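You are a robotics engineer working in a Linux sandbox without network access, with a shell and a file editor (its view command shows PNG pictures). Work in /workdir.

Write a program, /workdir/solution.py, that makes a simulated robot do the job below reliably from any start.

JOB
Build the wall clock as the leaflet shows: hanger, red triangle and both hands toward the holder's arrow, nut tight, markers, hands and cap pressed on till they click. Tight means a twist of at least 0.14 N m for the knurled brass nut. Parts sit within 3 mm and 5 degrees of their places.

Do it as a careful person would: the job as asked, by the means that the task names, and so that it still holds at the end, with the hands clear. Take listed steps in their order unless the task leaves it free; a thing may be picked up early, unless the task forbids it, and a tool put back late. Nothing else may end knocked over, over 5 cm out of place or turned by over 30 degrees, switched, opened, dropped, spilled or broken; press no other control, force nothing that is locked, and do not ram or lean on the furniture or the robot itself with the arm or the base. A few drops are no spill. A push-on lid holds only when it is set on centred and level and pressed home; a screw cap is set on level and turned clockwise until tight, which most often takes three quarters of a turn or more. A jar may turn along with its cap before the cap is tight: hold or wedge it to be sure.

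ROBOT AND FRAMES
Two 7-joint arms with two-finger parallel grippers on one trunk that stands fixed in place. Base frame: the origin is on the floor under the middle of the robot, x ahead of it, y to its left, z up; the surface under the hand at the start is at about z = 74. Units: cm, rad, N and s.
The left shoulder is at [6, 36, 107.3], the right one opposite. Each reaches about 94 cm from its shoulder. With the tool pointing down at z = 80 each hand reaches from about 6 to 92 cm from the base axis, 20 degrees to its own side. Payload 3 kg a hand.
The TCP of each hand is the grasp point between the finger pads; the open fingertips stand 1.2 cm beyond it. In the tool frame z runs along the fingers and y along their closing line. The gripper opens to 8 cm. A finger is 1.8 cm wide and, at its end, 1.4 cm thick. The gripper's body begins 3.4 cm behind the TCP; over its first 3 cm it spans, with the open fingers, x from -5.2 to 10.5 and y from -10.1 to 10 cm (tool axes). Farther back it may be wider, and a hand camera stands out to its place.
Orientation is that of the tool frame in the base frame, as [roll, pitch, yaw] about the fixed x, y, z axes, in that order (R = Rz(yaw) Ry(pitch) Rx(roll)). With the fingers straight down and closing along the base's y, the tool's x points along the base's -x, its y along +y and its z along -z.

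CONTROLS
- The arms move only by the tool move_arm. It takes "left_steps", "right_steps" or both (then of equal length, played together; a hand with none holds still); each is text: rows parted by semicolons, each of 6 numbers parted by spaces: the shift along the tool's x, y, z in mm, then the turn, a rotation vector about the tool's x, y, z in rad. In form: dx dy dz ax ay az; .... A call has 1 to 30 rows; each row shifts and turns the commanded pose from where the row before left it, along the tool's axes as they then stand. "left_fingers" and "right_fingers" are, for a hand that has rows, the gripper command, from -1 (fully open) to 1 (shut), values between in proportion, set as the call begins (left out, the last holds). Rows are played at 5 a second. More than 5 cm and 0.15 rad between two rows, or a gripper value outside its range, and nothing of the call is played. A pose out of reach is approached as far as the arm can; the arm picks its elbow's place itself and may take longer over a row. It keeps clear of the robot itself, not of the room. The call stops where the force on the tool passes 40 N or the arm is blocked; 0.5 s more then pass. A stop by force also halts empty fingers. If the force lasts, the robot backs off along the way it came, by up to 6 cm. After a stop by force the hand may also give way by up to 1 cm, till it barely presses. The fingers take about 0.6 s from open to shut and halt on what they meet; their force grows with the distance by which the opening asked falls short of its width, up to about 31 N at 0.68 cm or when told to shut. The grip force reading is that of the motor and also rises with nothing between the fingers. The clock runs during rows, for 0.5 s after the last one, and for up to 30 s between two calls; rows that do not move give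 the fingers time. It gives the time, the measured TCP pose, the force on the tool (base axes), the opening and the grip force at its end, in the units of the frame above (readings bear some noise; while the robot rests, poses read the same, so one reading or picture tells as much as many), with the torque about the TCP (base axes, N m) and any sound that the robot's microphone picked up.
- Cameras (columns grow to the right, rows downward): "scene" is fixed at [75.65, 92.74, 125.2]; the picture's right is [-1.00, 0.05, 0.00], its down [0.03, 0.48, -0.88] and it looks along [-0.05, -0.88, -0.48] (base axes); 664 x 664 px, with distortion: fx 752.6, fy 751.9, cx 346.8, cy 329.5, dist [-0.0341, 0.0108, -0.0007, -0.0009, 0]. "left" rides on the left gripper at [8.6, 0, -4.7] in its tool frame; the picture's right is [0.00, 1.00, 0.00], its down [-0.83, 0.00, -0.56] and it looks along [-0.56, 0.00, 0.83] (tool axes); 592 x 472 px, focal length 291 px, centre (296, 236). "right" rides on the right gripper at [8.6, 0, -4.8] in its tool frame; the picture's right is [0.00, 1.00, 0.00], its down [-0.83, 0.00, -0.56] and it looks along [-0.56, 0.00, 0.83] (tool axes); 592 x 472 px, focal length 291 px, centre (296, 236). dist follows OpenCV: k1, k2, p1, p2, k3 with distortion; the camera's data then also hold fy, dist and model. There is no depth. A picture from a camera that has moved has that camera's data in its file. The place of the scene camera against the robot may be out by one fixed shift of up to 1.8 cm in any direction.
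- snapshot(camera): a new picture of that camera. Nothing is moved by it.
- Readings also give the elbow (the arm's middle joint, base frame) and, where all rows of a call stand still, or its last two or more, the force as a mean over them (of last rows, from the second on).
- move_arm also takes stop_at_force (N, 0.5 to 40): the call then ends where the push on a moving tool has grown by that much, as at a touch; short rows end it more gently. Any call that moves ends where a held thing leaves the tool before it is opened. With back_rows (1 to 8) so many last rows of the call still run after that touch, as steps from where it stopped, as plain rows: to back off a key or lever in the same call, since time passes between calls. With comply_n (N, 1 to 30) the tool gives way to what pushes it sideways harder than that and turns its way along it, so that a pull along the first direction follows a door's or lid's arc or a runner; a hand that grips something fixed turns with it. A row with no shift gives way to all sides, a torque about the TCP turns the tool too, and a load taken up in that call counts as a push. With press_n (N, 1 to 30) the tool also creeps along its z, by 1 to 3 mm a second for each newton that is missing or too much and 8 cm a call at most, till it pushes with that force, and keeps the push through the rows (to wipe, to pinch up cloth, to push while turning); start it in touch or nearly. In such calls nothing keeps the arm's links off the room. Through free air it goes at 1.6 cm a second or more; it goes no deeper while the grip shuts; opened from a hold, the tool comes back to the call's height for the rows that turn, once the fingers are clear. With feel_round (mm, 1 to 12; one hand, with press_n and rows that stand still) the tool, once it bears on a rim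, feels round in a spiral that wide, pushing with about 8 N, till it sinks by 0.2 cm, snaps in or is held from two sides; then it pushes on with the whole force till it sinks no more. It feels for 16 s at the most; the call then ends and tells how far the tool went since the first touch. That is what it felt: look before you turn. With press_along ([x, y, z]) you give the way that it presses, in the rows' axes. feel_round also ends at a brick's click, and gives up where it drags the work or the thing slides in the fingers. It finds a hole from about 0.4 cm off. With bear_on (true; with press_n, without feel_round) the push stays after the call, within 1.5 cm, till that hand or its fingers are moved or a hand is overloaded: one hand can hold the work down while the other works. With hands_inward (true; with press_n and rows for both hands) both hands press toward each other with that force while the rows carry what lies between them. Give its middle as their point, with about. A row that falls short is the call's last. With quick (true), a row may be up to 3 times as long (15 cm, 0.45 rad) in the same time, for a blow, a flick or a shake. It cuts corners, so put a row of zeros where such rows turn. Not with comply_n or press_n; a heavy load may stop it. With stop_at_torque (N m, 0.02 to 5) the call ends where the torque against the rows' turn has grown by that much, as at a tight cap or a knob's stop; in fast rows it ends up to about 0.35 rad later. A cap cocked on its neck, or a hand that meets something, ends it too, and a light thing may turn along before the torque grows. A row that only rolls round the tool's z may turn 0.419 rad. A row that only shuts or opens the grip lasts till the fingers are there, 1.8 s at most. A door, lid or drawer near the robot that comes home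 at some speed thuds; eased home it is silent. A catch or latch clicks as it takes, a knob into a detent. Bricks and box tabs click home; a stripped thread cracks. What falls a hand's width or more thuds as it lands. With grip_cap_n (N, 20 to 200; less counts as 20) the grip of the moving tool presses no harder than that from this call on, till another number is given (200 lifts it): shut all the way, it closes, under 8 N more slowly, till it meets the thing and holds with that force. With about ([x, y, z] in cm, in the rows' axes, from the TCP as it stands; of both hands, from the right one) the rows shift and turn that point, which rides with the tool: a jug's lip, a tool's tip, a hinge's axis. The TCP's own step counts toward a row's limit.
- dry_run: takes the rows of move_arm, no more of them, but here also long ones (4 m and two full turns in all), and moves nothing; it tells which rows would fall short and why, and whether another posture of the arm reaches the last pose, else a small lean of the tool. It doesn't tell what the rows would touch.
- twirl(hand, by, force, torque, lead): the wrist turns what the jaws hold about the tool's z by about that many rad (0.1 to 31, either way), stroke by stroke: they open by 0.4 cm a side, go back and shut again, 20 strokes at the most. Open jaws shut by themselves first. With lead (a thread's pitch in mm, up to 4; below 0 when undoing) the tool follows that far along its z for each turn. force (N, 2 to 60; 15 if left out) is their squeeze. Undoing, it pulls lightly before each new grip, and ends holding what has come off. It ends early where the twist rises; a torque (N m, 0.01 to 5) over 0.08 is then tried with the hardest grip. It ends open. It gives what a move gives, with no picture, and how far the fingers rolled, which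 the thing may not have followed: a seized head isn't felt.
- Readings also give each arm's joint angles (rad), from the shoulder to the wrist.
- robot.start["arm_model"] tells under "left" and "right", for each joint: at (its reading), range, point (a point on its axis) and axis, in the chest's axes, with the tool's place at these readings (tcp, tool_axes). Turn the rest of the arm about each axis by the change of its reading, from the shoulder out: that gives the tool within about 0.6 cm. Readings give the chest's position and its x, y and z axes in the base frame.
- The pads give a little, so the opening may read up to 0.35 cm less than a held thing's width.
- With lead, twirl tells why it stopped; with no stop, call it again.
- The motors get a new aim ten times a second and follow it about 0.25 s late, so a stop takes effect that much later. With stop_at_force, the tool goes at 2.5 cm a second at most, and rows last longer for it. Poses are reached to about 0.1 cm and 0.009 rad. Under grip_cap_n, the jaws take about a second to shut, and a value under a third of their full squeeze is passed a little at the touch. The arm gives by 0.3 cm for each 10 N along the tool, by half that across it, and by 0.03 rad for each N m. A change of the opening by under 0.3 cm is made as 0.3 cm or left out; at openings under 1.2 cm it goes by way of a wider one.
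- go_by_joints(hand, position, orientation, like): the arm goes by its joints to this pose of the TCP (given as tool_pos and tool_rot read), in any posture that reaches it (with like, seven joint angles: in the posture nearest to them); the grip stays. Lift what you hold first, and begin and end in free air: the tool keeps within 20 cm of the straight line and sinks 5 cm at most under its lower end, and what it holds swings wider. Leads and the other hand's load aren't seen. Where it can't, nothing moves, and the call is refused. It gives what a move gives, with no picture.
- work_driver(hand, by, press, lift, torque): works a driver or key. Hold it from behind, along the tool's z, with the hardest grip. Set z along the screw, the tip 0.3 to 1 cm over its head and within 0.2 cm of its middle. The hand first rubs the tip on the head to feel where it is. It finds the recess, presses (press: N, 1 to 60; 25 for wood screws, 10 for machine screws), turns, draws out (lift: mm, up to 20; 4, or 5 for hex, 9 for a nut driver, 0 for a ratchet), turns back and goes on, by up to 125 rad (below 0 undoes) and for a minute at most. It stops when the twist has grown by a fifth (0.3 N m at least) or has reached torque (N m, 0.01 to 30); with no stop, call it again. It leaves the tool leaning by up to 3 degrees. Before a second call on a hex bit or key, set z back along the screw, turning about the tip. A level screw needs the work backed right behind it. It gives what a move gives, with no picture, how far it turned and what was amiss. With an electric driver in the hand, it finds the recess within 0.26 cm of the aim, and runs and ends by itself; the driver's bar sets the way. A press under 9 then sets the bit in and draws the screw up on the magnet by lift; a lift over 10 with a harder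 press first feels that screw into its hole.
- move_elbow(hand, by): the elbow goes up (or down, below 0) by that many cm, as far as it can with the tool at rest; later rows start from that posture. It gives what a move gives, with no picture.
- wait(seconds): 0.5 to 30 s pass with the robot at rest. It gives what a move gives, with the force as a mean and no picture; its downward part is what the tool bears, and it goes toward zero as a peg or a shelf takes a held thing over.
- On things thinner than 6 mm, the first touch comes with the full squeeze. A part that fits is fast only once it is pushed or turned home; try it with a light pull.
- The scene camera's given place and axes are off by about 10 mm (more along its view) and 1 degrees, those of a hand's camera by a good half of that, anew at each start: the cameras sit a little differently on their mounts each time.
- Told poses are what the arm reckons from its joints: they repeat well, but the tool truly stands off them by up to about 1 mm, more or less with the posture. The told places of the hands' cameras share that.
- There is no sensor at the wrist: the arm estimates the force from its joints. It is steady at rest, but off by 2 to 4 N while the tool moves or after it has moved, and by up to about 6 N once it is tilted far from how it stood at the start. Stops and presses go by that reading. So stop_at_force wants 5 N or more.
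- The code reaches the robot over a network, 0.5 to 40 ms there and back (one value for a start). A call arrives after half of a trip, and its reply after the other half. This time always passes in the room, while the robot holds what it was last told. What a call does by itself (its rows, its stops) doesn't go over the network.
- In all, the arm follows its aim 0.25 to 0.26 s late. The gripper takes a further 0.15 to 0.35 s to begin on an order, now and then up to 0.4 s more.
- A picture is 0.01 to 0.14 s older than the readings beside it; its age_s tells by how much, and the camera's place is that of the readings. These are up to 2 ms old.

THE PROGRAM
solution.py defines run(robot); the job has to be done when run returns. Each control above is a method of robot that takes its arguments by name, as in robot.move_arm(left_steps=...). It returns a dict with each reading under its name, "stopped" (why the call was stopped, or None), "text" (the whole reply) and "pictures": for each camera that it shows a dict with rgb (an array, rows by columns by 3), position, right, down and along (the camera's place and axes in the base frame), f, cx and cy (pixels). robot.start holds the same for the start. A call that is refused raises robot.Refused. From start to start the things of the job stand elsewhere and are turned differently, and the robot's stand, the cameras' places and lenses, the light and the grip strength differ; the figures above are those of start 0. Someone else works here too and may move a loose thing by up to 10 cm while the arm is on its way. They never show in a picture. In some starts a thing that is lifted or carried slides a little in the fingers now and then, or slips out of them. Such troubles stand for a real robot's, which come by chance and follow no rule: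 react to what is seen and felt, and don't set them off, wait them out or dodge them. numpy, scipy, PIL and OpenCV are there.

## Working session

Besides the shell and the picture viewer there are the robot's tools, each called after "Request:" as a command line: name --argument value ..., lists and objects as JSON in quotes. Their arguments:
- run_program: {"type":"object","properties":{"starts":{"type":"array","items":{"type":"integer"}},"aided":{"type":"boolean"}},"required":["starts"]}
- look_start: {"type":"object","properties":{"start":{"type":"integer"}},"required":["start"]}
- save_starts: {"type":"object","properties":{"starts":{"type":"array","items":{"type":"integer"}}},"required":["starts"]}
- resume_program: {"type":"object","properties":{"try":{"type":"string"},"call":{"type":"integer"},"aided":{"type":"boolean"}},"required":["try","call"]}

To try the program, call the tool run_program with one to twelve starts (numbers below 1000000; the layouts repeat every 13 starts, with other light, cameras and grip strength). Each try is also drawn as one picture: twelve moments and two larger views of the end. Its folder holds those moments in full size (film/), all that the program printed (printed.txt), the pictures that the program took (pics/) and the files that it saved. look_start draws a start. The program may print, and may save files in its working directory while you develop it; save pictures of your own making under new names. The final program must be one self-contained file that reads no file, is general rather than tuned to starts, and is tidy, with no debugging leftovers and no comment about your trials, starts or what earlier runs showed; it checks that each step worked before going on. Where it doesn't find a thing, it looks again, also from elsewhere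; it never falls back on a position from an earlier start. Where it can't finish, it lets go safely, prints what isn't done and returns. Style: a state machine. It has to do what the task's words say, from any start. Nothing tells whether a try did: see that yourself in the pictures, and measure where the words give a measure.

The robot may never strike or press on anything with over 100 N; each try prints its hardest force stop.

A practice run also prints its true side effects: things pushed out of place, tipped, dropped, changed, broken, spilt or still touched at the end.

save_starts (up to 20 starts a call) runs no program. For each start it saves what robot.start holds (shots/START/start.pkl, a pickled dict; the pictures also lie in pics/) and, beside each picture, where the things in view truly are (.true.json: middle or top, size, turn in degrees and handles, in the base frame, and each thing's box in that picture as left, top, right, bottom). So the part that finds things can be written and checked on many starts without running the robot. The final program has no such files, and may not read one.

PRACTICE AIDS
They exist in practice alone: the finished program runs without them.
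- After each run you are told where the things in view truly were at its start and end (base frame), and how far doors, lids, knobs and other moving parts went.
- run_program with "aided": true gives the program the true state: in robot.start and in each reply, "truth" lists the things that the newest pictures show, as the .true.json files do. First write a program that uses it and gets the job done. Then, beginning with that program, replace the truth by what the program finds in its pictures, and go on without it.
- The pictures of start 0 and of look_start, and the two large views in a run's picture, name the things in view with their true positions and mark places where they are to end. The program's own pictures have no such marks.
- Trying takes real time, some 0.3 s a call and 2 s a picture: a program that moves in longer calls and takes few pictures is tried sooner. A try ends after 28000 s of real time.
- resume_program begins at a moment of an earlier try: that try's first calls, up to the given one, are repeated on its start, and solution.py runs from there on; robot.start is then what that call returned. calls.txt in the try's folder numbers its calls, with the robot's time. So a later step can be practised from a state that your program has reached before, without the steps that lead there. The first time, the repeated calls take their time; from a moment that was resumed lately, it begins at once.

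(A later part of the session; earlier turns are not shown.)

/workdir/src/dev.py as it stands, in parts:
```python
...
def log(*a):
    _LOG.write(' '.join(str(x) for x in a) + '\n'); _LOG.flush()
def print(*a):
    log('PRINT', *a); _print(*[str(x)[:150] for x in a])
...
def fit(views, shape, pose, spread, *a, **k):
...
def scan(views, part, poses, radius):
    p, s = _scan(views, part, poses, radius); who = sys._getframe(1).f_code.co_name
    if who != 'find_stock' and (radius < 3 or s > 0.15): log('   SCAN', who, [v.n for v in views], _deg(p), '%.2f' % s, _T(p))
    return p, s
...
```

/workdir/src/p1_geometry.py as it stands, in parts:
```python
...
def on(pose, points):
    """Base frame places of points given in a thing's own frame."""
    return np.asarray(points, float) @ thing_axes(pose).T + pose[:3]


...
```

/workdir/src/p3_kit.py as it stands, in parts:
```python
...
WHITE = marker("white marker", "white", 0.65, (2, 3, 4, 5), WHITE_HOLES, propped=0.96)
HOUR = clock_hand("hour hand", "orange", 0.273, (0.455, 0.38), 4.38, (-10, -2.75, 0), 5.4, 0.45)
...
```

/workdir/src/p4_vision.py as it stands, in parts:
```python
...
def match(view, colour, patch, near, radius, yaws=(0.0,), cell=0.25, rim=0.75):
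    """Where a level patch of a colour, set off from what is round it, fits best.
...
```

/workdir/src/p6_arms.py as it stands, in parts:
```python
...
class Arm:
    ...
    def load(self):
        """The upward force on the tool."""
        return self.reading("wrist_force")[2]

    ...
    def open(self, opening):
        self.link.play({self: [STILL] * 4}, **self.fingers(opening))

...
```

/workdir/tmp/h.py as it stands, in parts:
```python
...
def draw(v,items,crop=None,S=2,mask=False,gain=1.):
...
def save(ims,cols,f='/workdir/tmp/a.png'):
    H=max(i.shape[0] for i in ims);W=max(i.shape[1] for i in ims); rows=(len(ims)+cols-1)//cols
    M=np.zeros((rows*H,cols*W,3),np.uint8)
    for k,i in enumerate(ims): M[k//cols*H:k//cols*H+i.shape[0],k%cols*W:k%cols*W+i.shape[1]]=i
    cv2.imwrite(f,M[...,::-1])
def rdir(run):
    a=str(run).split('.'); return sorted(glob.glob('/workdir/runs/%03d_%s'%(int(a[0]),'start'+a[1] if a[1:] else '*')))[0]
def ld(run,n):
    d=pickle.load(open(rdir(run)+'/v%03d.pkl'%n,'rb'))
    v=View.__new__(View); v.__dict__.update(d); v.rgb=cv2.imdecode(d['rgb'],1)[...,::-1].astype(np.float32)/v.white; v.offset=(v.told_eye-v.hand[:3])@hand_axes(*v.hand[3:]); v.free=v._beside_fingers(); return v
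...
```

```bash
cd /workdir && cat > tmp/slide2.py <<'E'
import re,sys,glob,pickle,numpy as np
np.set_printoptions(precision=2,suppress=True)
OFF={'movement':(1.22,3.35),'spacer':(0,.2),'washer':(0,.08),'nut':(0,.4),'marker':(0,.125),'hour':(1.85,.4),'minute':(2.85,.4),'cap':(0,.55)}
for f in sorted(glob.glob('/workdir/runs/%s*/log.txt'%sys.argv[1])):
    st='';n=0
    for l in open(f):
        if l.startswith('STATE'): st=l[6:].split(' call')[0]
        m=re.match(r'\s+MEAS \[(\d+)\] \[(.*?)\] d \[(.*?)\] (\S+)',l)
        if m and st.startswith('carry'):
            p=np.array(m[2].split(),float); d=np.array(m[3].split(),float); q=p-d
            k=[k for k in OFF if k in st][0]
            T=[t for t in pickle.load(open(f[:-7]+'v%03d.pkl'%int(m[1]),'rb'))['truth'] or [] if k in t['name']]
            if not T: continue
            e=q[:3]+[OFF[k][0]*np.cos(np.radians(q[5])),OFF[k][0]*np.sin(np.radians(q[5])),OFF[k][1]+74]
            t=min(T,key=lambda t:np.linalg.norm(t['centre']-e)); e=t['centre']-e; n+=1
            if np.abs(e).max()>0.17 or t['tilt']>2: print(f.split('/')[3],st,m[1],'true-prior',e,'tilt',t['tilt'],'d',d,m[4])
    print(f.split('/')[3],n,'looks')
E
python tmp/slide2.py 03 | cut -c1-160
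```

```text
030_start17 carry_part white marker 183 true-prior [-0.72  4.01 -2.7 ] tilt 0 d [0.   0.04 0.   0.   0.   0.  ] 0.81
030_start17 carry_part white marker 184 true-prior [ 2.78 -2.93 -1.25] tilt 0 d [-0. -0.  0.  0.  0.  0.] 0.78
030_start17 carry_part minute hand 194 true-prior [ 0.12  0.03 -5.19] tilt 0 d [0.04 0.08 0.   0.   0.   0.19] 0.88
030_start17 carry_part minute hand 195 true-prior [-0.04  0.12 -3.71] tilt 0 d [-0.05  0.01  0.    0.    0.   -0.08] 0.89
030_start17 33 looks
031_start14 carry_part white marker 133 true-prior [-0.02  0.04 -0.2 ] tilt 0 d [-0.    0.02  0.    0.    0.    0.  ] 0.80
031_start14 carry_part white marker 142 true-prior [0.01 0.02 0.08] tilt 4 d [-0.01 -0.03  0.    0.    0.    0.  ] 0.84
031_start14 carry_part white marker 143 true-prior [0.02 0.06 0.03] tilt 4 d [-0.01  0.02  0.    0.    0.    0.  ] 0.87
031_start14 28 looks
031_start15 carry_part movement 35 true-prior [-0.09  0.27  0.16] tilt 10 d [ 0.16 -0.42 -0.01 10.18 -5.91  0.02] 0.83
031_start15 carry_part movement 36 true-prior [-0.23  1.37  0.07] tilt 0 d [ 0.03 -0.06  0.    0.    0.    0.1 ] 0.81
031_start15 4 looks
031_start16 carry_part red spacer 41 true-prior [-0.04  0.07  0.08] tilt 6 d [-0.06 -0.05  0.    0.    0.    0.  ] 0.70
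031_start16 carry_part red spacer 42 true-prior [0.01 0.08 0.12] tilt 6 d [-0.04  0.01  0.    0.    0.    0.  ] 0.66
031_start16 carry_part washer 90 true-prior [0.01 0.1  0.11] tilt 6 d [-0.04  0.02  0.    0.    0.    0.  ] 0.69
031_start16 carry_part washer 91 true-prior [0.   0.04 0.11] tilt 6 d [ 0.03 -0.01  0.    0.    0.    0.  ] 0.57
031_start16 carry_part white marker 148 true-prior [-0.27  0.05 -0.33] tilt 2 d [ 0.03 -0.03  0.    0.    0.    0.  ] 0.85
031_start16 carry_part white marker 149 true-prior [-0.35  0.12 -0.31] tilt 3 d [-0.03  0.06  0.    0.    0.    0.  ] 0.79
031_start16 carry_part white marker 157 true-prior [-0.27  0.02 -0.33] tilt 4 d [0.02 0.01 0.   0.   0.   0.  ] 0.82
031_start16 carry_part white marker 158 true-prior [-0.36  0.03 -0.35] tilt 4 d [-0.06  0.    0.    0.    0.    0.  ] 0.75
031_start16 carry_part white marker 173 true-prior [-0.2   0.08 -0.34] tilt 1 d [ 0.05 -0.03  0.    0.    0.    0.  ] 0.78
031_start16 carry_part white marker 179 true-prior [-0.5   0.14 -0.28] tilt 2 d [-0.05  0.03  0.    0.    0.    0.  ] 0.84
031_start16 carry_part white marker 180 true-prior [-0.47  0.06 -0.31] tilt 2 d [ 0.04 -0.02  0.    0.    0.    0.  ] 0.86
031_start16 carry_part white marker 195 true-prior [-0.31 -0.01 -0.38] tilt 1 d [ 0.   -0.02  0.    0.    0.    0.  ] 0.81
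031_start16 carry_part white marker 203 true-prior [-0.38  0.07 -0.39] tilt 2 d [-0.03 -0.02  0.    0.    0.    0.  ] 0.87
031_start16 carry_part white marker 204 true-prior [-0.33  0.05 -0.42] tilt 2 d [0.04 0.03 0.   0.   0.   0.  ] 0.79
031_start16 32 looks
031_start18 8 looks
031_start19 carry_part red spacer 35 true-prior [ 0.1   0.03 -0.02] tilt 3 d [ 0.03 -0.01  0.    0.    0.    0.  ] 0.72
031_start19 carry_part white marker 118 true-prior [-0.36  0.15 -0.36] tilt 3 d [-0.01  0.01  0.    0.    0.    0.  ] 0.78
031_start19 carry_part white marker 119 true-prior [-0.26  0.07 -0.42] tilt 3 d [ 0.02 -0.03  0.    0.    0.    0.  ] 0.89
031_start19 carry_part white marker 127 true-prior [-0.3   0.08 -0.36] tilt 2 d [ 0.03 -0.01  0.    0.    0.    0.  ] 0.87
031_start19 carry_part white marker 128 true-prior [-0.39  0.09 -0.38] tilt 2 d [0.01 0.   0.   0.   0.   0.  ] 0.85
031_start19 carry_part white marker 198 true-prior [ 0.   -0.02  0.52] tilt 170 d [0.06 0.1  0.   0.   0.   0.  ] 0.44
031_start19 carry_part white marker 199 true-prior [-0.13 -0.1   0.52] tilt 170 d [-0.01  0.02  0.    0.    0.    0.  ] 0.41
031_start19 carry_part white marker 219 true-prior [0.03 0.18 0.09] tilt 0 d [0.   0.05 0.   0.   0.   0.  ] 0.78
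031_start19 carry_part white marker 223 true-prior [ 0.03  0.05 -0.02] tilt 4 d [ 0.01 -0.07  0.    0.    0.    0.  ] 0.80
031_start19 carry_part white marker 224 true-prior [0.   0.1  0.05] tilt 4 d [-0.02 -0.01  0.    0.    0.    0.  ] 0.83
031_start19 carry_part white marker 229 true-prior [ 0.09  0.02 -0.14] tilt 5 d [0.15 0.1  0.   0.   0.   0.  ] 0.80
031_start19 carry_part white marker 230 true-prior [-0.02 -0.01 -0.22] tilt 5 d [ 0.01 -0.02  0.    0.    0.    0.  ] 0.82
031_start19 carry_part white marker 238 true-prior [-0.07 -0.03 -0.11] tilt 17 d [-0.06 -0.04  0.01 -9.4  10.94  0.  ] 0.81
031_start19 carry_part white marker 240 true-prior [ 0.    0.02 -0.19] tilt 3 d [0.05 0.02 0.   0.   0.   0.  ] 0.85
031_start19 carry_part white marker 245 true-prior [ 2.66 -2.87 -2.48] tilt 0 d [ 0.05 -0.03  0.    0.    0.    0.  ] 0.82
031_start19 carry_part white marker 246 true-prior [ 2.73 -2.89 -1.29] tilt 0 d [-0.04 -0.03  0.    0.    0.    0.  ] 0.82
031_start19 carry_part minute hand 259 true-prior [ 0.29  0.01 -5.14] tilt 0 d [ 0.04 -0.02  0.    0.    0.    0.13] 0.92
031_start19 carry_part minute hand 260 true-prior [ 0.01  0.04 -3.66] tilt 0 d [0.01 0.02 0.   0.   0.   0.13] 0.92
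031_start19 43 looks
031_start21 carry_part red spacer 35 true-prior [0.04 0.06 0.02] tilt 6 d [-0.07 -0.04  0.    0.    0.    0.  ] 0.79
031_start21 carry_part red spacer 36 true-prior [0.09 0.16 0.03] tilt 6 d [-0.03  0.01  0.    0.    0.    0.  ] 0.76
031_start21 carry_part white marker 135 true-prior [0.05 0.13 0.05] tilt 3 d [-0.04  0.06  0.    0.    0.    0.  ] 0.84
031_start21 carry_part white marker 136 true-prior [0.05 0.06 0.06] tilt 3 d [ 0.   -0.02  0.    0.    0.    0.  ] 0.81
031_start21 carry_part white marker 145 true-prior [ 2.77 -2.91 -2.81] tilt 0 d [-0.01  0.08  0.    0.    0.    0.  ] 0.82
031_start21 carry_part white marker 146 true-prior [ 2.76 -2.93 -1.23] tilt 0 d [-0.03 -0.04  0.    0.    0.    0.  ] 0.84
031_start21 carry_part minute hand 156 true-prior [ 0.28  0.07 -5.17] tilt 0 d [0.06 0.11 0.   0.   0.   0.17] 0.89
031_start21 carry_part minute hand 157 true-prior [ 0.12 -0.01 -3.69] tilt 0 d [-0.02 -0.    0.    0.    0.    0.  ] 0.86
031_start21 34 looks
```

```bash
cd /workdir && cat > tmp/a2.py <<'E'
exec(open('tmp/h.py').read())
ims=[]
for n in (149,150,151):
    p=np.array([66.6,-7.6,2.4,0,np.radians(179.94),0])
    v=ld('31.14',n); ims.append(draw(v,[(WHITE.shape,p)],crop=(p,90),S=3,gain=1.3,mask=True))
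    print(scan([v],WHITE,[p],0.1),scan([v],WHITE,[p],1), fit([v],WHITE.shape,p,(.2,.2,.03,0,0,0)))
save(ims,3)
E
python tmp/a2.py
```

```text
(array([66.6  , -7.6  ,  2.4  ,  0.   ,  3.141,  0.   ]), 0.8349199891090393) (array([66.6  , -7.6  ,  2.4  ,  0.   ,  3.141,  0.   ]), 0.8349199891090393) (array([66.606, -7.615,  2.403,  0.   ,  3.141,  0.   ]), np.float64(1.0))
(array([66.6  , -7.6  ,  2.4  ,  0.   ,  3.141,  0.   ]), 0.6411944031715393) (array([66.6  , -7.6  ,  2.4  ,  0.   ,  3.141,  0.   ]), 0.6411944031715393) (array([66.599, -7.59 ,  2.406,  0.   ,  3.141,  0.   ]), np.float64(0.8769230769230769))
(array([66.537, -7.537,  2.4  ,  0.   ,  3.141,  0.   ]), 0.08901749551296234) (array([65.6  , -6.662,  2.4  ,  0.   ,  3.141,  0.   ]), 0.3023824989795685) (array([66.627, -7.607,  2.408,  0.   ,  3.141,  0.   ]), np.float64(0.8961038961038961))
```

View /workdir/tmp/a.png

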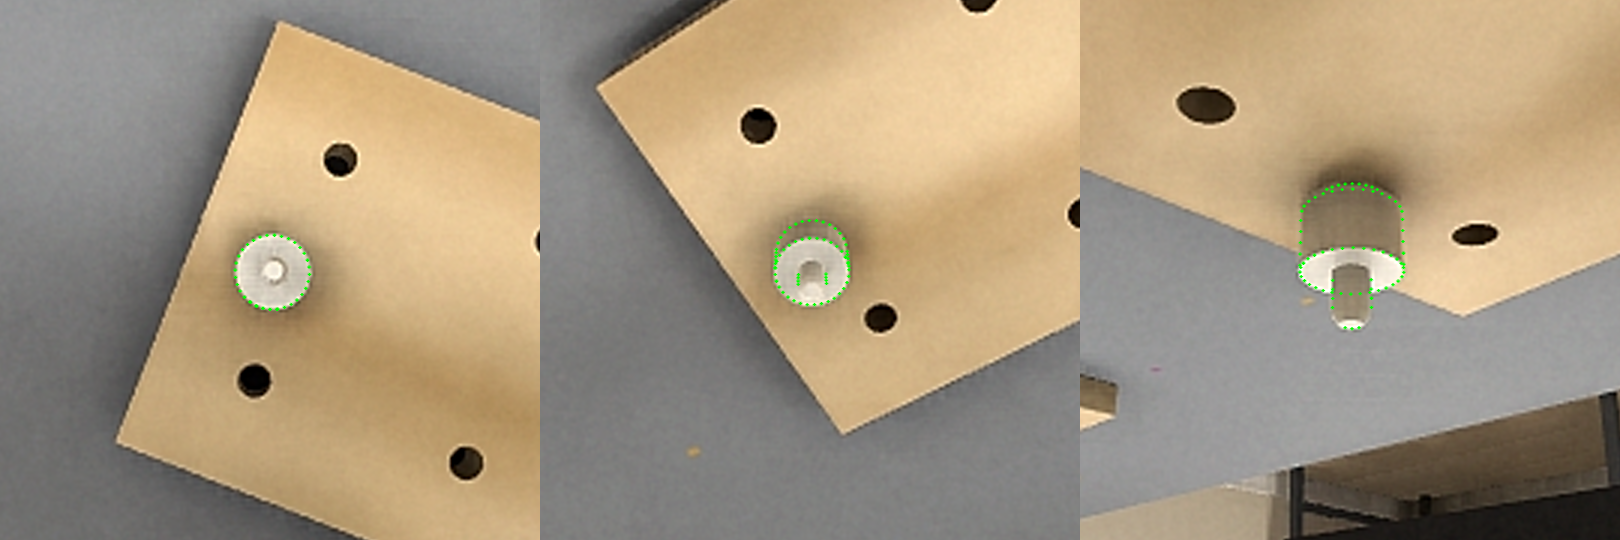

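```bash
cd /workdir && f=runs/031_start19/log.txt; n=$(grep -n "has turned in" $f | head -1 | cut -d: -f1); sed -n "$((n-4)),$((n+900))p" $f | grep -v "^      err\|SCAN find_stock\|SCAN find_stray \[[0-9]*\] \|LOOK\|FIT sight\|^   #.*right=-1.0\|left=-1.0\|find_board" | cut -c1-160 | awk '/STATE find_part white marker/{c++} c<2' | head -90
```

```text
   #811 r 5 [66.23 19.06  8.85] F [-0.5 -1.5 -0.5] tz 0.08 op 1.16 22.2
   MEAS [238] [ 66.21  18.99   7.19  -9.47  11.18 -47.58] d [-0.06 -0.04  0.01 -9.4  10.94  0.  ] 0.81 T marker [66.2, 19.0, 81.2] -67.0 17
PRINT white marker: the white marker has turned in the fingers
STATE recover white marker call 812 t 1245.1
   #813 r 3 [66.24 19.08 10.4 ] F [ 0.8 -0.2 -0.3] tz 0.06 op 1.16 22.1
STATE carry_part white marker call 813 t 1246.3
   #814 dry_run every row is in reach
   #815 r 8 [66.04 18.91  8.82] F [-0.7  0.1  2. ] tz 0.21 op 1.16 22.0
   MEAS [239] [ 66.3   19.09   7.22   0.4    0.02 -47.62] d [-0.03 -0.02  0.    0.    0.    0.  ] 0.91 T marker [66.3, 19.1, 81.2] -68.0 2
   #817 r 4 [65.96 18.8   7.26] F [1.2 0.  1.3] tz 0.29 op 1.16 21.5
   MEAS [240] [ 66.25  19.     5.66   0.23   0.56 -47.63] d [0.05 0.02 0.   0.   0.   0.  ] 0.85 T marker [66.2, 19.0, 79.6] -68.0 3
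   #819 r 3 [65.94 18.87  7.01] F [ 2.  -1.2  2.4] tz 0.4 op 1.16 22.3
STATE fit_part white marker call 819 t 1251.0
   #820 r 9 [65.94 18.89  6.26] F [1.3 1.2 6.9] tz 0.26 op 1.16 21.7 stop_at_force=6
   #821 r 3 [65.94 18.89  6.27] F [1.1 1.5 4. ] tz 0.28 op 1.16 21.8
   #822 r 4 [65.94 18.89  6.27] F [1.1 1.5 3.4] tz 0.27 op 2.24 0.1 right=0.45
   #823 r 4 [65.96 18.83  9.49] F [-0.4 -0.4  1.3] tz 0.18 op 2.24 0.0
STATE check_part white marker call 823 t 1257.5
   MOVED small white marker [66.2, 19.1, 78.6] -68.0 0
   SCAN find_on_seat [241] [66.15 19.08  4.56  0.    0.   -0.55] 0.65 T marker [66.2, 19.1, 78.6] -68.0 0
   FIT find_on_seat [241] [66.16 19.06  4.59 -0.41  1.94 -0.55] d [ 0.01 -0.03  0.03 -0.41  1.94  0.  ] 0.81 T marker [66.2, 19.1, 78.6] -68.0 0
STATE find_part white marker call 824 t 1257.5
   #827 dry_run every row is in reach
   GRASP right [ 66.35 -24.55   3.1    6.71  20.05  -0.  ] lean after 0.35 w 1.3 2.6 [0. 0. 2.] cpu 0.8
STATE pick_part white marker call 827 t 1260.9
   #828 r 12 [ 66.46 -24.4    8.09] F [-1.7  0.5  1.6] tz 0.27 op 2.57 0.0 right=0.35
   SCAN pick_part [243] [ 66.41 -24.67   1.46   0.     0.   -83.29] 0.62 
   #830 r 4 [ 66.44 -24.59   5.12] F [ 0.5 -0.4 -0.3] tz 0.09 op 2.57 0.0
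   FIT pick_part [243, 244] [ 66.5  -24.66   1.46   0.     0.   -83.29] d [ 0.08  0.02 -0.    0.    0.    0.  ] 0.79 
   #832 r 6 [ 66.53 -24.64   3.09] F [-0.6  0.   2.8] tz 0.14 op 2.57 0.0 stop_at_force=12
   #833 r 8 [ 66.52 -24.62   3.11] F [-1.8  0.9  2.8] tz 0.27 op 1.16 22.7 grip_cap_n=200 right=1.0
   #834 r 4 [ 66.52 -24.65   5.14] F [ 0.7 -3.4  1. ] tz 0.13 op 1.16 21.5
STATE carry_part white marker call 834 t 1272.4
   #835 dry_run every row is in reach
   #836 r 26 [66.16 11.32  8.62] F [0.6 1.  1.7] tz 0.14 op 1.16 22.0
   MEAS [245] [ 66.19  11.24   6.96  -0.32  -0.39 -52.3 ] d [ 0.05 -0.03  0.    0.    0.    0.  ] 0.82 
   #838 r 4 [66.05 11.37  7.42] F [0.7 0.  1.5] tz 0.25 op 1.16 22.0
   MEAS [246] [ 66.03  11.26   5.76  -0.39   0.06 -51.7 ] d [-0.04 -0.03  0.    0.    0.    0.  ] 0.82 
   #840 r 3 [66.03 11.36  7.12] F [ 1.3 -1.1  2.4] tz 0.39 op 1.16 21.8
STATE fit_part white marker call 840 t 1280.8
   #841 r 9 [66.05 11.36  6.16] F [-0.1 -0.3  2. ] tz 0.3 op 1.16 21.7 stop_at_force=6
   #842 r 4 [66.03 11.35  6.15] F [ 0.7 -1.4  1.7] tz 0.36 op 2.24 0.2 right=0.45
   #843 r 4 [66.   11.35  9.41] F [ 0.1 -1.3 -0.8] tz 0.15 op 2.24 0.0
STATE check_part white marker call 843 t 1286.1
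   SCAN find_on_seat [247] [66.04 11.29  4.6   0.    0.   -0.62] 0.70 
   FIT find_on_seat [247] [66.06 11.31  4.67 -1.02  0.67 -0.62] d [ 0.02  0.03  0.07 -1.02  0.67  0.  ] 0.81 
STATE press_markers pressing the white markers call 844 t 1286.1
   #845 r 23 [ 50.11 -49.92  28.04] F [ 0.6 -0.8  0.9] tz -0.01 op 2.24 0.1
   #846 l 15 [71.37 15.44 16.4 ] F [ 0.2 -0.2  3.1] tz 0.04 op 0.0 17.3 left=1.0 grip_cap_n=200
   #848 l 8 [79.73 18.81  7.68] F [-0.5 -0.6  2.6] tz 0.07 op 0.0 16.9
   #849 l 11 [79.82 18.81  7.31] F [ 0.  -1.7  2.4] tz 0.16 op 0.0 16.7 stop_at_force=8 STOP stopped in row 9 (left hand): the force on the tool changed by as m
   #850 l 3 [79.82 18.81  7.29] F [ 0.2 -2.2  9.4] tz 0.15 op 0.0 17.1
   #851 l 3 [79.87 18.82  7.3 ] F [-1.2 -1.4 11.3] tz 0.14 op 0.0 17.4
   #852 l 3 [79.85 18.81  7.29] F [-2.6 -1.7 14.1] tz 0.14 op 0.0 17.2
   #853 l 3 [79.9  18.79  7.28] F [-3.1  0.  16.7] tz 0.14 op 0.0 17.4
   #854 l 3 [79.91 18.78  7.27] F [-2.2  0.7 18.6] tz 0.14 op 0.0 17.5
   #855 l 3 [79.97 18.78  7.28] F [-2.9 -0.6 23.1] tz 0.12 op 0.0 18.0
   #856 l 3 [79.98 18.76  7.27] F [-2.9 -0.2 24. ] tz 0.12 op 0.0 17.3
   #857 l 3 [80.   18.76  7.25] F [-4.5  0.4 27.2] tz 0.12 op 0.0 17.5
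   #858 l 3 [80.   18.77  7.25] F [-5.3  1.1 28.4] tz 0.14 op 0.0 17.4
   #859 l 3 [80.15 18.76  7.19] F [-3.7  1.5 29.3] tz 0.13 op 0.0 17.3
   #860 l 3 [80.15 18.76  7.19] F [-2.1  0.8 31. ] tz 0.15 op 0.0 17.5
   #861 l 3 [79.94 18.76  7.31] F [ 3.6 -0.3 10.1] tz 0.11 op 0.0 17.2
PRINT pressing the white markers: a marker did not click
STATE recover pressing the white markers call 861 t 1313.2
   #862 l 7 [79.8  18.79 14.34] F [-0.4 -0.9  2.8] tz 0.13 op 0.0 17.8
STATE press_markers pressing the white markers call 862 t 1315.1
   #863 l 7 [71.37 15.49 16.36] F [0.7 0.1 4.3] tz 0.08 op 0.0 17.5 left=1.0 grip_cap_n=200
   #865 l 8 [79.87 18.76  7.64] F [-0.4  0.9  3. ] tz 0.18 op 0.0 17.4
   #866 l 11 [79.92 18.71  7.31] F [ 1.2 -0.8  4.4] tz 0.22 op 0.0 17.2 stop_at_force=8 STOP stopped in row 9 (left hand): the force on the tool changed by as m
   #867 l 3 [79.92 18.71  7.3 ] F [0.  1.2 9.9] tz 0.18 op 0.0 17.1
   #868 l 3 [79.91 18.71  7.3 ] F [ 0.5 -0.2 11.1] tz 0.18 op 0.0 17.6
   #869 l 3 [79.92 18.71  7.29] F [-1.3  0.2 14.5] tz 0.18 op 0.0 17.2
   #870 l 3 [79.93 18.71  7.29] F [-2.8  0.7 17.8] tz 0.18 op 0.0 17.5
   #871 l 3 [79.96 18.7   7.3 ] F [-2.4  0.3 19.5] tz 0.16 op 0.0 17.5
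   #872 l 3 [80.05 18.71  7.25] F [-2.5  0.6 21.7] tz 0.17 op 0.0 17.2
   #873 l 3 [80.08 18.71  7.21] F [-2.   1.2 24.5] tz 0.17 op 0.0 17.1
   #874 l 3 [80.15 18.7   7.2 ] F [-2.3  1.3 26.3] tz 0.17 op 0.0 16.8
   #875 l 3 [80.16 18.69  7.18] F [-2.2  1.7 29.2] tz 0.17 op 0.0 17.3
   #876 l 3 [80.19 18.69  7.17] F [-2.7  2.  31. ] tz 0.16 op 0.0 17.5
   #877 l 3 [80.38 18.7   7.1 ] F [ 1.5  0.5 30.8] tz 0.21 op 0.0 17.3
   #878 l 3 [80.   18.67  7.31] F [-1.1 -0.9 10.4] tz 0.18 op 0.0 17.1
PRINT pressing the white markers: a marker did not click
STATE recover pressing the white markers call 878 t 1335.0
   #879 l 7 [79.91 18.71 14.29] F [-0.3 -1.1  1.7] tz 0.06 op 0.0 17.7
STATE press_markers pressing the white markers call 879 t 1336.9
   #880 l 7 [71.49 15.53 16.45] F [-0.6 -1.5  3.6] tz 0.01 op 0.0 16.9 left=1.0 grip_cap_n=200
   #882 l 8 [79.9  18.7   7.55] F [ 0.8 -0.8  2.7] tz 0.04 op 0.0 17.2
   #883 l 11 [79.94 18.68  7.31] F [-2.6 -0.6  4.1] tz 0.09 op 0.0 17.5 stop_at_force=8 STOP stopped in row 7 (left hand): the force on the tool changed by as m
   #884 l 3 [80.02 18.67  7.3 ] F [-2.8 -0.7 11.4] tz 0.11 op 0.0 17.1
```

```bash
cd /workdir && f=runs/031_start19/log.txt; n=$(grep -n "STATE carry_part hour" $f | head -1 | cut -d: -f1); sed -n "$((n)),$((n+900))p" $f | grep -v "^      err\|SCAN find_stock\|LOOK\|FIT sight\|find_board" | cut -c1-175 | head -60 | grep -v "STATE pick\|pick_part" | head -34; grep "find_on_seat" $f | tail -54 | grep -v "^   SCAN" | cut -c1-30,80-170 | sort -k9 | head -0; n=$(grep -n "STATE inspect" $f | head -1 | cut -d: -f1); sed -n "$n,\$p" $f | grep "find_on_seat\|STATE" | grep "STATE\|\[79.[6-9].* 18\|\[80.* 18" | cut -c1-170
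```

```text
STATE carry_part hour hand call 952 t 1443.4
   #953 dry_run every row is in reach
   #954 r 21 [73.06 15.1  11.24] F [ 0.2 -0.6  1.7] tz 0.15 op 1.25 21.8
   MEAS [254] [73.14 15.1   9.69 -0.24  0.01 -1.02] d [ 0.14  0.08  0.    0.    0.   -0.61] 0.69 T spacer [73.1, 15.0, 77.1] -76.0 0
   #956 r 4 [72.96 15.    9.7 ] F [-1.7 -0.3  4. ] tz 0.14 op 1.25 22.7
   MEAS [255] [73.02 15.    8.15 -0.24  0.01 -1.42] d [-0.01 -0.    0.    0.    0.   -0.29] 0.69 T dial [73.0, 15.0, 77.8] -92.0 0
   #958 r 3 [72.99 14.99  9.49] F [-0.9 -0.6  3.1] tz 0.11 op 1.25 21.9
STATE fit_part hour hand call 958 t 1450.8
   #959 r 22 [72.95 14.98  7.04] F [0.9 0.  4.8] tz 0.3 op 1.25 21.8 stop_at_force=6
   #960 r 3 [72.97 14.98  7.03] F [-0.7 -1.3 10.4] tz 0.32 op 1.25 21.8
   #961 r 3 [72.98 14.98  7.02] F [-2.3 -2.6 13.9] tz 0.29 op 1.25 21.8
   #962 r 3 [72.99 14.98  7.01] F [-3.5 -3.3 17. ] tz 0.29 op 1.25 21.9
   #963 r 3 [73.   14.98  7.  ] F [-4.2 -3.9 18.7] tz 0.28 op 1.25 21.9
   #964 r 3 [73.02 14.99  6.99] F [-4.9 -4.5 20.1] tz 0.29 op 1.22 21.7
   #965 r 3 [72.99 15.    6.92] F [-6.6 -5.2 22. ] tz 0.22 op 1.22 21.7 HEARD snap
   #966 r 3 [72.99 15.    6.93] F [-1.9 -1.8 12.1] tz 0.22 op 1.25 22.3
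   #967 r 3 [72.99 15.    6.93] F [ 0.2 -0.4  7.4] tz 0.22 op 1.25 21.9
   #968 r 3 [72.99 15.    6.93] F [1.3 0.6 3.9] tz 0.23 op 1.25 21.4
   #969 r 4 [72.99 15.    6.93] F [1.6 1.2 2.7] tz 0.21 op 2.34 0.1 right=0.43
   #970 r 5 [72.98 14.99 11.61] F [0.6 0.  1. ] tz 0.12 op 2.34 0.0
STATE check_part hour hand call 970 t 1468.8
   SCAN find_on_seat [256] [73.18 15.13  5.74  0.    0.   -0.83] 0.56 T spacer [73.1, 15.1, 77.1] -76.0 0
   FIT find_on_seat [256] [73.17 15.11  5.78  0.2   1.23 -1.26] d [-0.01 -0.02  0.04  0.2   1.23 -0.43] 0.70 T spacer [73.1, 15.1, 77.1] -76.0 0
STATE find_part minute hand call 971 t 1468.8
   #972 dry_run every row is in reach
   GRASP right [ 75.77 -20.25   2.35 -47.71  20.05  -0.  ] lean after 0.35 w 1.4 2.7 [0. 0. 2.] cpu 0.5
   #973 r 19 [ 75.8  -20.21   7.39] F [ 0.6 -2.   1.4] tz 0.12 op 2.74 0.0 right=0.32
   #975 r 5 [ 75.88 -20.2    4.33] F [ 0.3 -2.6  1.1] tz 0.18 op 2.74 0.0
   #977 r 6 [ 75.9  -20.27   2.46] F [-1.7 -0.2 -0.7] tz 0.1 op 2.74 0.0 stop_at_force=12
   #978 r 8 [ 75.9  -20.27   2.46] F [-1.7 -0.3 -0.6] tz 0.1 op 1.29 22.0 grip_cap_n=200 right=1.0
   #979 r 4 [ 75.88 -20.29   4.4 ] F [-0.6  0.3 -0.9] tz -0.04 op 1.29 21.8
STATE carry_part minute hand call 979 t 1480.9
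   #980 dry_run every row is in reach
   #981 r 26 [72.89 15.19 11.26] F [0.5 1.3 0.2] tz 0.01 op 1.29 21.9
STATE inspect last inspection call 1018 t 1533.8
   SCAN find_on_seat [267, 268] [79.88 18.7   4.71  0.    0.   -0.71] 0.57 T marker [80.0, 18.6, 79.2] -160.0 180
   FIT find_on_seat [267, 268] [79.86 18.8   4.57 -1.72 -1.25 -0.71] d [-0.02  0.1  -0.14 -1.72 -1.25  0.  ] 0.43 T marker [80.0, 18.6, 79.2] -160.0 180
STATE recover last inspection call 1023 t 1546.5
STATE inspect last inspection call 1023 t 1546.5
   SCAN find_on_seat [269, 270] [79.97 18.63  4.67  0.    0.   -0.74] 0.66 T marker [80.0, 18.6, 79.2] -160.0 180
   FIT find_on_seat [269, 270] [79.95 18.56  4.73  0.8   3.19 -0.74] d [-0.01 -0.07  0.06  0.8   3.19  0.  ] 0.59 T marker [80.0, 18.6, 79.2] -160.0 180
```

```bash
cd /workdir && cat > tmp/a2.py <<'E'
exec(open('tmp/h.py').read())
for n in range(250,271):
    d=pickle.load(open(rdir('31.19')+'/v%03d.pkl'%n,'rb'))
    print(n,[(t['centre'],t['yaw'],t['tilt']) for t in d['truth'] if 'hour' in t['name']])
E
python tmp/a2.py | grep -v "\[\]$"; f=runs/031_start19/log.txt; n=$(grep -n "STATE pick_part hour" $f | head -1 | cut -d: -f1); sed -n "$((n-2)),$((n+10))p" $f | cut -c1-170; n=$(grep -n "STATE carry_part minute" $f | head -1 | cut -d: -f1); sed -n "$((n)),$((n+32))p" $f | grep "#\|GRASP" | cut -c1-150;  n=$(grep -n "STATE lay_down" $f | head -1 | cut -d: -f1);  sed -n "$((n)),$((n+1500))p" $f | grep  "STATE\|PRINT\|GRASP\|MEAS\|MOVED\|find_on_seat\|STOP" | cut -c1-165 | awk '/STATE check_part/{c++} c<2' | grep -v "STOP stopped in row" | head -50
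```

```text
   #945 dry_run every row is in reach
   GRASP right [ 76.29  -9.26   2.35 -47.71  20.05  -0.  ] lean after 0.35 w 1.4 2.7 [0. 0. 2.] cpu 0.5
STATE pick_part hour hand call 945 t 1431.7
   #946 r 13 [76.28 -9.24  7.32] F [-0.6 -2.7  0.2] tz 0.08 op 2.74 0.1 right=0.32
   LOOK v252 right [ 76.23  -9.31   7.29 -47.78  20.    -0.32]
   SCAN pick_part [252] [ 76.29  -9.32   0.83   0.     0.   267.29] 0.74 
   #948 r 4 [76.35 -9.27  4.41] F [ 0.5  0.6 -1.6] tz 0.04 op 2.74 0.1
   LOOK v253 right [ 76.3   -9.34   4.38 -47.9   20.23   0.09]
   FIT pick_part [252, 253] [ 76.32  -9.34   0.85   0.     0.   267.8 ] d [ 0.02 -0.02  0.02  0.    0.    0.51] 0.94 
   #950 r 7 [76.39 -9.28  2.33] F [ 0.7 -2.4  2.4] tz 0.25 op 2.74 0.0 stop_at_force=12
      err [ 0.02 -0.01 -0.07  0.1  -0.17  0.26]
   #951 r 8 [76.38 -9.28  2.4 ] F [ 0.2 -2.4  1.9] tz 0.17 op 1.32 21.9 grip_cap_n=200 right=1.0
   #952 r 4 [76.37 -9.29  4.36] F [-0.2 -0.1 -0.2] tz -0.22 op 1.32 21.9
   #980 dry_run every row is in reach
   #981 r 26 [72.89 15.19 11.26] F [0.5 1.3 0.2] tz 0.01 op 1.29 21.9
   #983 r 4 [73.13 15.18  9.78] F [ 0.6 -1.1  2.6] tz 0.23 op 1.29 22.0
   #985 r 3 [73.03 15.17  9.57] F [-0.1 -0.6  1.8] tz 0.15 op 1.29 22.0
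   #986 r 15 [73.09 15.15  7.98] F [ 0.4 -0.3  3.2] tz 0.28 op 1.29 21.9 stop_at_force=6
   #987 r 3 [73.11 15.15  7.97] F [-1.5 -1.5  9.8] tz 0.27 op 1.29 22.2
   #988 r 3 [73.12 15.15  7.97] F [-2.5 -2.4 11.6] tz 0.27 op 1.29 21.4
   #989 r 3 [73.13 15.14  7.96] F [-3.5 -3.1 14.8] tz 0.27 op 1.29 22.4
   #990 r 3 [73.14 15.14  7.95] F [-4.5 -3.5 16.4] tz 0.27 op 1.29 22.1
   #991 r 3 [73.1  15.11  7.82] F [-2.6 -2.8 17.7] tz 0.31 op 1.29 21.5 HEARD snap
   #992 r 3 [73.1  15.11  7.82] F [-2.2 -1.9 10.6] tz 0.3 op 1.29 22.5
   #993 r 3 [73.1  15.11  7.82] F [ 0.1 -0.3  4.5] tz 0.29 op 1.29 22.2
   #994 r 4 [73.09 15.12  7.7 ] F [ 0.3 -0.2  1.9] tz 0.23 op 2.31 0.0 right=0.43
   #995 r 4 [73.06 15.17 11.55] F [1.  0.4 1.5] tz 0.11 op 2.31 0.2
   #997 dry_run every row is in reach
   GRASP right [ 80.89 -28.5    2.4   12.29  20.05  -0.  ] lean after 0.35 w 1.3 2.6 [0. 0. 2.] cpu 0.7
STATE lay_down white marker call 521 t 796.7
STATE find_part white marker call 526 t 806.4
   MOVED small white marker [71.5, 33.1, 74.9] -57.0 0
   MOVED small white marker [77.0, 31.5, 74.9] -149.0 135
   MEAS [145, 146] [66.06 -3.78  1.41 -9.34 90.45  0.  ] d [-0.41  0.19  0.76 -9.34  0.45  0.  ] 0.37 
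   MEAS [159, 160] [ 67.13  16.54   5.05 -23.29  86.93  15.  ] d [-0.15 -0.    0.    0.    0.    0.  ] 0.26 T marker [65.1, 15.2, 78.5] -61.0 0
   MEAS [161, 162] [ 71.83   8.53   5.05 -89.23 -11.75  97.5 ] d [ 0.09 -0.07  0.    0.    0.    0.  ] 0.35 T marker [72.7, 7.2, 78.5] -71.0 0
   MEAS [163, 164] [ 65.37   3.14   0.65 -89.23 -11.75  97.5 ] d [0.04 0.02 0.   0.   0.   0.  ] 0.19 
   MEAS [166, 167] [  79.08   10.93    3.9    81.61  -43.72 -112.5 ] d [-0.19 -0.23 -1.15 -1.54 -9.28  0.  ] 0.37 
   MEAS [168, 169] [ 77.17   7.61   5.05  77.94  45.   -60.  ] d [0.07 0.06 0.   0.   0.   0.  ] 0.29 
   MEAS [180, 181] [ 92.   -10.91   0.65 -34.44 -83.15 157.5 ] d [ 0.02 -0.04  0.    0.    0.    0.  ] 0.32 
   MEAS [182, 183] [ 92.42  -5.13   0.65  34.44  83.15 -22.5 ] d [0.06 0.06 0.   0.   0.   0.  ] 0.35 
   MEAS [187, 188] [ 65.56  19.65   5.05 -77.94  45.    60.  ] d [0.04 0.03 0.   0.   0.   0.  ] 0.42 
   MEAS [189, 190] [ 65.64  19.57   5.05 -77.94  45.    60.  ] d [-0.06 -0.03  0.    0.    0.    0.  ] 0.33 
   MEAS [191, 192] [ 68.75  13.94   5.05 -63.64  63.64  45.  ] d [0.01 0.03 0.   0.   0.   0.  ] 0.25 
   MEAS [194, 195] [76.44 31.57  0.53  7.18 54.53 -7.5 ] d [ 0.02 -0.    0.    0.    0.    0.  ] 0.55 T marker [77.0, 31.5, 74.9] -149.0 135
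   GRASP left [ 77.18  31.5    1.52 -11.77 -18.76  -4.32] lean after 0.63 w 1.3 2.6 [0. 0. 2.] cpu 0.8
STATE pick_part white marker call 653 t 1036.5
STATE carry_part white marker call 660 t 1048.1
   MEAS [198] [79.86 18.82  7.16  0.3  -0.16 -8.27] d [0.06 0.1  0.   0.   0.   0.  ] 0.44 T marker [79.8, 18.7, 81.8] -161.0 170
   MEAS [199] [79.72 18.72  5.65 -0.24 -0.21 -8.3 ] d [-0.01  0.02  0.    0.    0.    0.  ] 0.41 T marker [79.6, 18.6, 80.3] -160.0 170
STATE fit_part white marker call 666 t 1053.9
STATE check_part white marker call 669 t 1059.2
   SCAN find_on_seat [200] [79.85 18.55  4.71  0.    0.   -0.59] 0.62 T marker [79.8, 18.5, 79.2] -161.0 180
   FIT find_on_seat [200] [79.87 18.5   4.81  1.35 -1.39 -0.59] d [ 0.02 -0.05  0.11  1.35 -1.39  0.  ] 0.56 T marker [79.8, 18.5, 79.2] -161.0 180
STATE find_part white marker call 670 t 1059.2
   GRASP left [ 64.84 -12.04   3.1  -38.26  20.05  -0.  ] lean after 0.35 w 1.3 2.6 [0. 0. 2.] cpu 0.9
STATE pick_part white marker call 671 t 1059.2
STATE carry_part white marker call 678 t 1070.6
   MOVED small white marker [77.0, 21.5, 81.2] -57.0 0
   MEAS [203] [ 76.91  21.5    7.06  -0.16  -0.2  -57.  ] d [-0.05 -0.02  0.    0.    0.    0.  ] 0.83 T marker [77.0, 21.5, 81.2] -57.0 0
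   MOVED small white marker [77.0, 21.7, 79.9] -57.0 0
   MEAS [204] [ 77.    21.65   5.71  -0.16  -0.2  -57.  ] d [ 0.03 -0.02  0.    0.    0.    0.  ] 0.74 T marker [77.0, 21.7, 79.9] -57.0 0
STATE fit_part white marker call 684 t 1079.2
```

```bash
cd /workdir && cat > tmp/a2.py <<'E'
exec(open('tmp/h.py').read())
ims=[]
for n,p in ((253,[76.32,-9.34,0.85,0,0,267.8]),(254,[73.14,15.1,9.69,0,0,-1]),(256,[73.17,15.11,5.78,0,0,-1.26])):
    p=np.r_[p[:3],np.radians(p[3:])]
    v=ld('31.19',n); ims.append(draw(v,[(HOUR.shape,p)],crop=(on(p,(1.5,0,0)),135),S=2,gain=1.3))
save(ims,3)
E
python tmp/a2.py; f=runs/031_start19/log.txt; n=$(grep -n "STATE lay_down" $f | head -1 | cut -d: -f1);  sed -n "$((n)),$((n+90))p" $f | grep -v "find_stock\|find_board\|err \[" | cut -c1-150 | head -24
```

```text
STATE lay_down white marker call 521 t 796.7
   #522 dry_run every row is in reach
   #523 l 14 [71.79 33.11  3.45] F [-0.2 -0.1  2.2] tz 0.01 op 1.19 21.9
   #524 l 14 [71.76 33.09  2.33] F [ 0.4 -0.6  3.3] tz 0.01 op 1.19 22.0 stop_at_force=6 STOP stopped in row 14 (left hand): the force on the tool cha
   #525 l 4 [71.76 33.09  2.33] F [ 0.6 -0.5  3.1] tz 0.01 op 2.18 0.1 left=0.45
   #526 l 4 [71.73 33.05  6.26] F [0.2 0.5 3.1] tz 0.02 op 2.18 0.1
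STATE find_part white marker call 526 t 806.4
   #527 l 16 [49.95 49.96 28.  ] F [0.1 0.9 3.3] tz 0.02 op 2.18 0.0
   #528 r 15 [61.49 -9.96 35.32] F [ 0.6 -0.3  2. ] tz 0.26 op 7.99 0.0 right=-1.0
   LOOK v136 right [ 61.44 -10.03  35.29   0.23  34.21  -0.09]
   MOVED small white marker [71.5, 33.1, 74.9] -57.0 0
   #530 r 15 [ 49.95 -49.82  27.88] F [ 1.7 -0.8  1.8] tz 0.07 op 7.99 0.0
   #531 l 11 [64.38 33.39 17.31] F [ 0.7 -0.6  3. ] tz -0.04 op 7.99 0.0 left=-1.0
   LOOK v137 left [64.38 33.39 17.3  -2.41 34.21 -0.09]
   SCAN find_stray [137] [ 62.96  25.26   0.65 -63.64 -63.64 135.  ] 0.31 
   SCAN find_stray [137] [61.68 22.82  1.55  0.   90.    0.  ] 0.38 
   SCAN find_stray [137] [ 62.88  27.18   0.65  77.94  45.   -60.  ] 0.31 
   SCAN find_stray [137] [  61.58   39.33    0.65   86.93  -23.29 -105.  ] 0.36 
   SCAN find_stray [137] [  62.39   38.93    6.75   86.93  -23.29 -105.  ] 0.45 
   SCAN find_stray [137] [  60.05   39.9     0.65   63.64  -63.64 -135.  ] 0.34 
   SCAN find_stray [137] [  60.87   40.96    6.75   63.64  -63.64 -135.  ] 0.50 
   SCAN find_stray [137] [ 72.74  27.03   0.65  -0.   -90.   180.  ] 0.50 
   SCAN find_stray [137] [ 72.62  27.27   1.55  -0.   -90.   180.  ] 0.46 
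   SCAN find_stray [137] [ 66.04  21.17   5.05 -23.29 -86.93 165.  ] 0.36 
```

View /workdir/tmp/a.png

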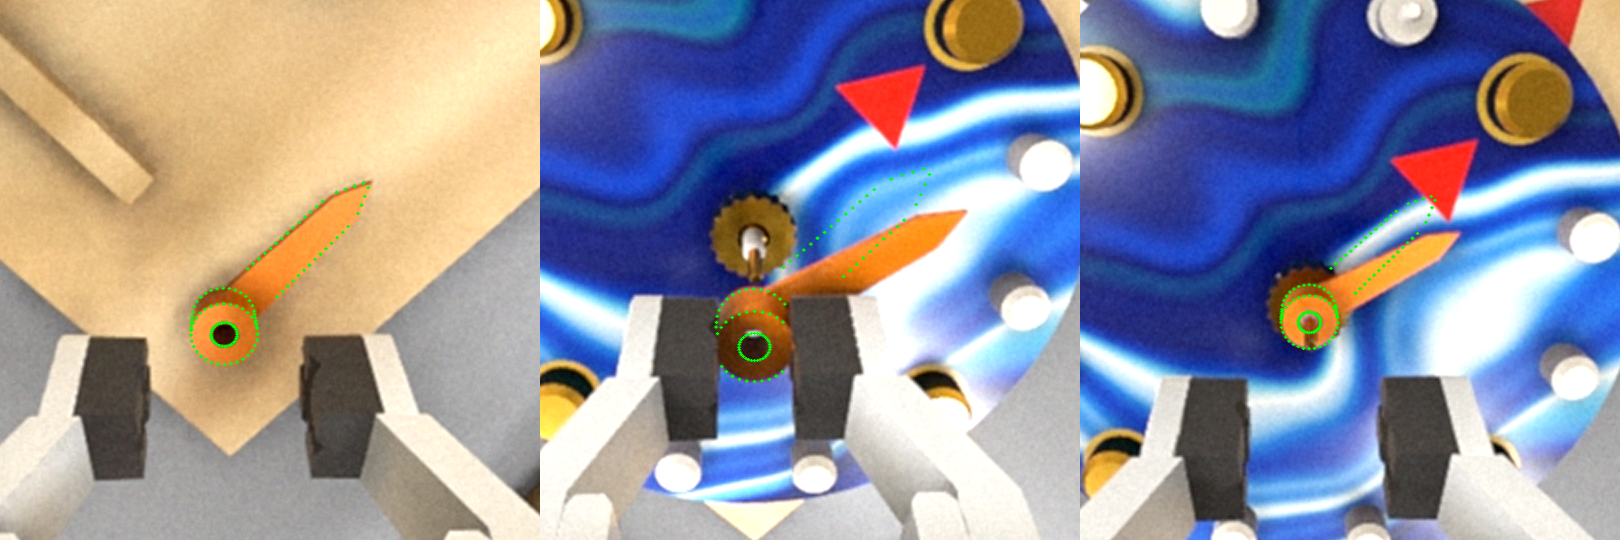

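```bash
cd /workdir && f=runs/031_start19/log.txt; grep -n -B3 "MOVED small white marker \[77.0, 31.5" $f | cut -c1-140; grep "SCAN find_stray" $f | grep "T marker \[7[17].[05], 3" | cut -c1-140; cat tmp/t9.py | head -40; grep -c . runs/029_start17/log.txt; grep "MOVED\|LOOK" runs/029_start17/log.txt | tail -60 | cut -c1-80 | grep -c LOOK
```

```text
974-   SCAN find_stray [137] [  80.25   39.36    0.65   63.64  -63.64 -135.  ] 0.17 
975-   #533 l 7 [67.07 33.26  7.85] F [ 0.9 -1.7  3.1] tz 0.16 op 7.99 0.1 left=-1.0
976-   LOOK v138 left [67.07 33.26  7.84 -2.58 34.49 -0.09]
977:   MOVED small white marker [77.0, 31.5, 74.9] -149.0 135
   SCAN find_stray [137] [ 71.53  33.21   1.    -0.   179.94   0.  ] 0.82 T marker [71.5, 33.1, 74.9] -57.0 0
   SCAN find_stray [137] [ 71.52  33.1    1.    -0.   179.94   0.  ] 0.83 T marker [71.5, 33.1, 74.9] -57.0 0
   SCAN find_stray [137] [ 71.59  33.12   1.    -0.   179.94   0.  ] 0.71 T marker [71.5, 33.1, 74.9] -57.0 0
   SCAN find_stray [137] [ 71.59  33.09   1.    -0.   179.94   0.  ] 0.72 T marker [71.5, 33.1, 74.9] -57.0 0
   SCAN find_stray [193] [76.37 31.66  0.    0.    0.    0.  ] 0.50 T marker [77.0, 31.5, 74.9] -149.0 135
   SCAN find_stray [193] [ 76.87  31.63   0.65  -0.   -90.   180.  ] 0.48 T marker [77.0, 31.5, 74.9] -149.0 135
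   SCAN find_stray [193] [ 76.51  31.58   1.    -0.   179.94   0.  ] 0.63 T marker [77.0, 31.5, 74.9] -149.0 135
   SCAN find_stray [193] [  77.     31.73    0.53   14.24  -53.13 -165.  ] 0.54 T marker [77.0, 31.5, 74.9] -149.0 135
   SCAN find_stray [194, 195] [76.42 31.57  0.53  7.18 54.53 -7.5 ] 0.52 T marker [77.0, 31.5, 74.9] -149.0 135
exec(open('/workdir/tmp/h.py').read())
import re
run=sys.argv[1]; ims=[]
for l in open(rdir(run)+'/log.txt'):
    if l.startswith('DROP'):
        n=int(re.search(r' v (\d+)',l)[1]); m=re.search(r'\[(.*?)\]',l)
        for k in (1,2):
            v=ld(run,n+k); c=v.cast(v.centre,75.0) if not m else np.array(eval(m[0]))
            ims.append(draw(v,[],crop=(c,45),S=2))
save(ims,8)
331
53
```

```bash
cd /workdir && for s in 14 16 18 19 21; do f=runs/031_start$s/log.txt; n=$(grep -n "STATE pick_part red" $f | head -1 | cut -d: -f1); sed -n "$((n)),$((n+60))p" $f | awk '/STATE lift_dial/{exit} 1' | grep "#.* r [0-9]\|PRINT" | sed -n '4,12p' | awk '{ for(i=1;i<=NF;i++) if($i=="op") printf "%s/%s  ", $(i+1), $(i+2); if($1=="PRINT") printf "PRINT " } END {print ""}'; done;  f=runs/031_start16/log.txt; n=$(grep -n "STATE pick_part red" $f | head -1 | cut -d: -f1); sed -n "$((n)),$((n+150))p" $f | awk '/STATE lift_dial/{exit} 1' | grep "#.* r [0-9]\|PRINT\|MOVED\|STATE" | cut -c1-140 | head -24
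```

```text
2.5/3.9  2.5/4.4  2.5/3.9  2.5/4.5  2.5/4.0  2.57/7.5  2.57/8.1  3.67/0.0  3.67/0.1  
2.2/20.0  PRINT 3.4/0.1  3.4/0.1  8.0/0.0  4.11/0.1  4.11/0.0  4.11/0.1  2.2/19.9  
2.51/6.2  2.51/6.5  2.51/6.6  2.51/6.2  2.51/6.3  2.57/9.4  2.57/9.0  3.67/0.0  3.67/0.1  
2.51/5.8  2.51/6.2  2.51/5.4  2.51/6.0  2.51/6.2  2.57/7.0  2.57/7.4  3.66/0.1  3.66/0.1  
2.56/4.5  2.56/4.7  2.56/5.4  2.56/5.2  2.56/5.0  2.65/7.8  2.65/8.1  3.65/0.0  3.65/0.0  
STATE pick_part red spacer call 81 t 136.0
   #82 r 14 [84.55 -0.61  7.75] F [ 0.6 -0.6 -2.2] tz 0.12 op 4.08 0.1 right=-0.02
   #84 r 5 [84.47 -0.53  4.64] F [ 0.3  0.8 -1. ] tz 0.0 op 4.08 0.1
   #86 r 6 [84.52 -0.53  2.71] F [ 0.7  0.6 -1.1] tz 0.01 op 4.08 0.1 stop_at_force=12
   #87 r 8 [84.52 -0.53  2.72] F [ 0.7  0.7 -1.3] tz 0.01 op 2.2 20.0 grip_cap_n=20 right=0.4 STOP stopped in row 2 (right hand): the held t
PRINT red spacer: the red spacer is not in the fingers
STATE recover red spacer call 87 t 145.6
   #88 r 4 [84.51 -0.52  2.72] F [ 0.7  0.7 -1.2] tz 0.0 op 3.4 0.1 right=0.15
   #89 r 7 [83.03 -1.35  9.8 ] F [ 1.5 -0.4 -0.4] tz 0.07 op 3.4 0.1
STATE find_part red spacer call 89 t 149.0
   #90 r 13 [61.43 -9.97 35.25] F [2.1 1.6 0.6] tz -0.09 op 8.0 0.0 right=-1.0
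STATE pick_part red spacer call 92 t 152.1
   #93 r 14 [84.47 -0.65  7.71] F [ 1.4  0.7 -0.9] tz -0.11 op 4.11 0.1 right=-0.02
   #95 r 5 [84.51 -0.46  4.68] F [ 0.7 -0.7 -1.8] tz 0.21 op 4.11 0.0
   #97 r 7 [84.47 -0.55  2.72] F [ 1.3 -0.5 -0.4] tz 0.05 op 4.11 0.1 stop_at_force=12
   #98 r 8 [84.47 -0.55  2.73] F [ 1.4 -0.4 -0.5] tz 0.05 op 2.2 19.9 grip_cap_n=20 right=0.4 STOP stopped in row 5 (right hand): the held t
PRINT red spacer: the red spacer is not in the fingers
STATE recover red spacer call 98 t 163.0
   #99 r 4 [84.47 -0.54  2.73] F [ 1.4 -0.4 -0.4] tz 0.03 op 3.4 0.1 right=0.15
   #100 r 7 [83.   -1.37  9.78] F [ 0.9 -0.4 -0.5] tz -0.12 op 3.4 0.0
STATE find_part red spacer call 100 t 166.6
   #101 r 13 [61.38 -9.91 35.23] F [-1.1  1.5 -1.6] tz -0.2 op 8.0 0.0 right=-1.0
STATE pick_part red spacer call 103 t 169.7
   #104 r 14 [84.26 -0.51  7.74] F [ 2.4 -0.8 -2.3] tz 0.12 op 4.1 0.1 right=-0.02
```

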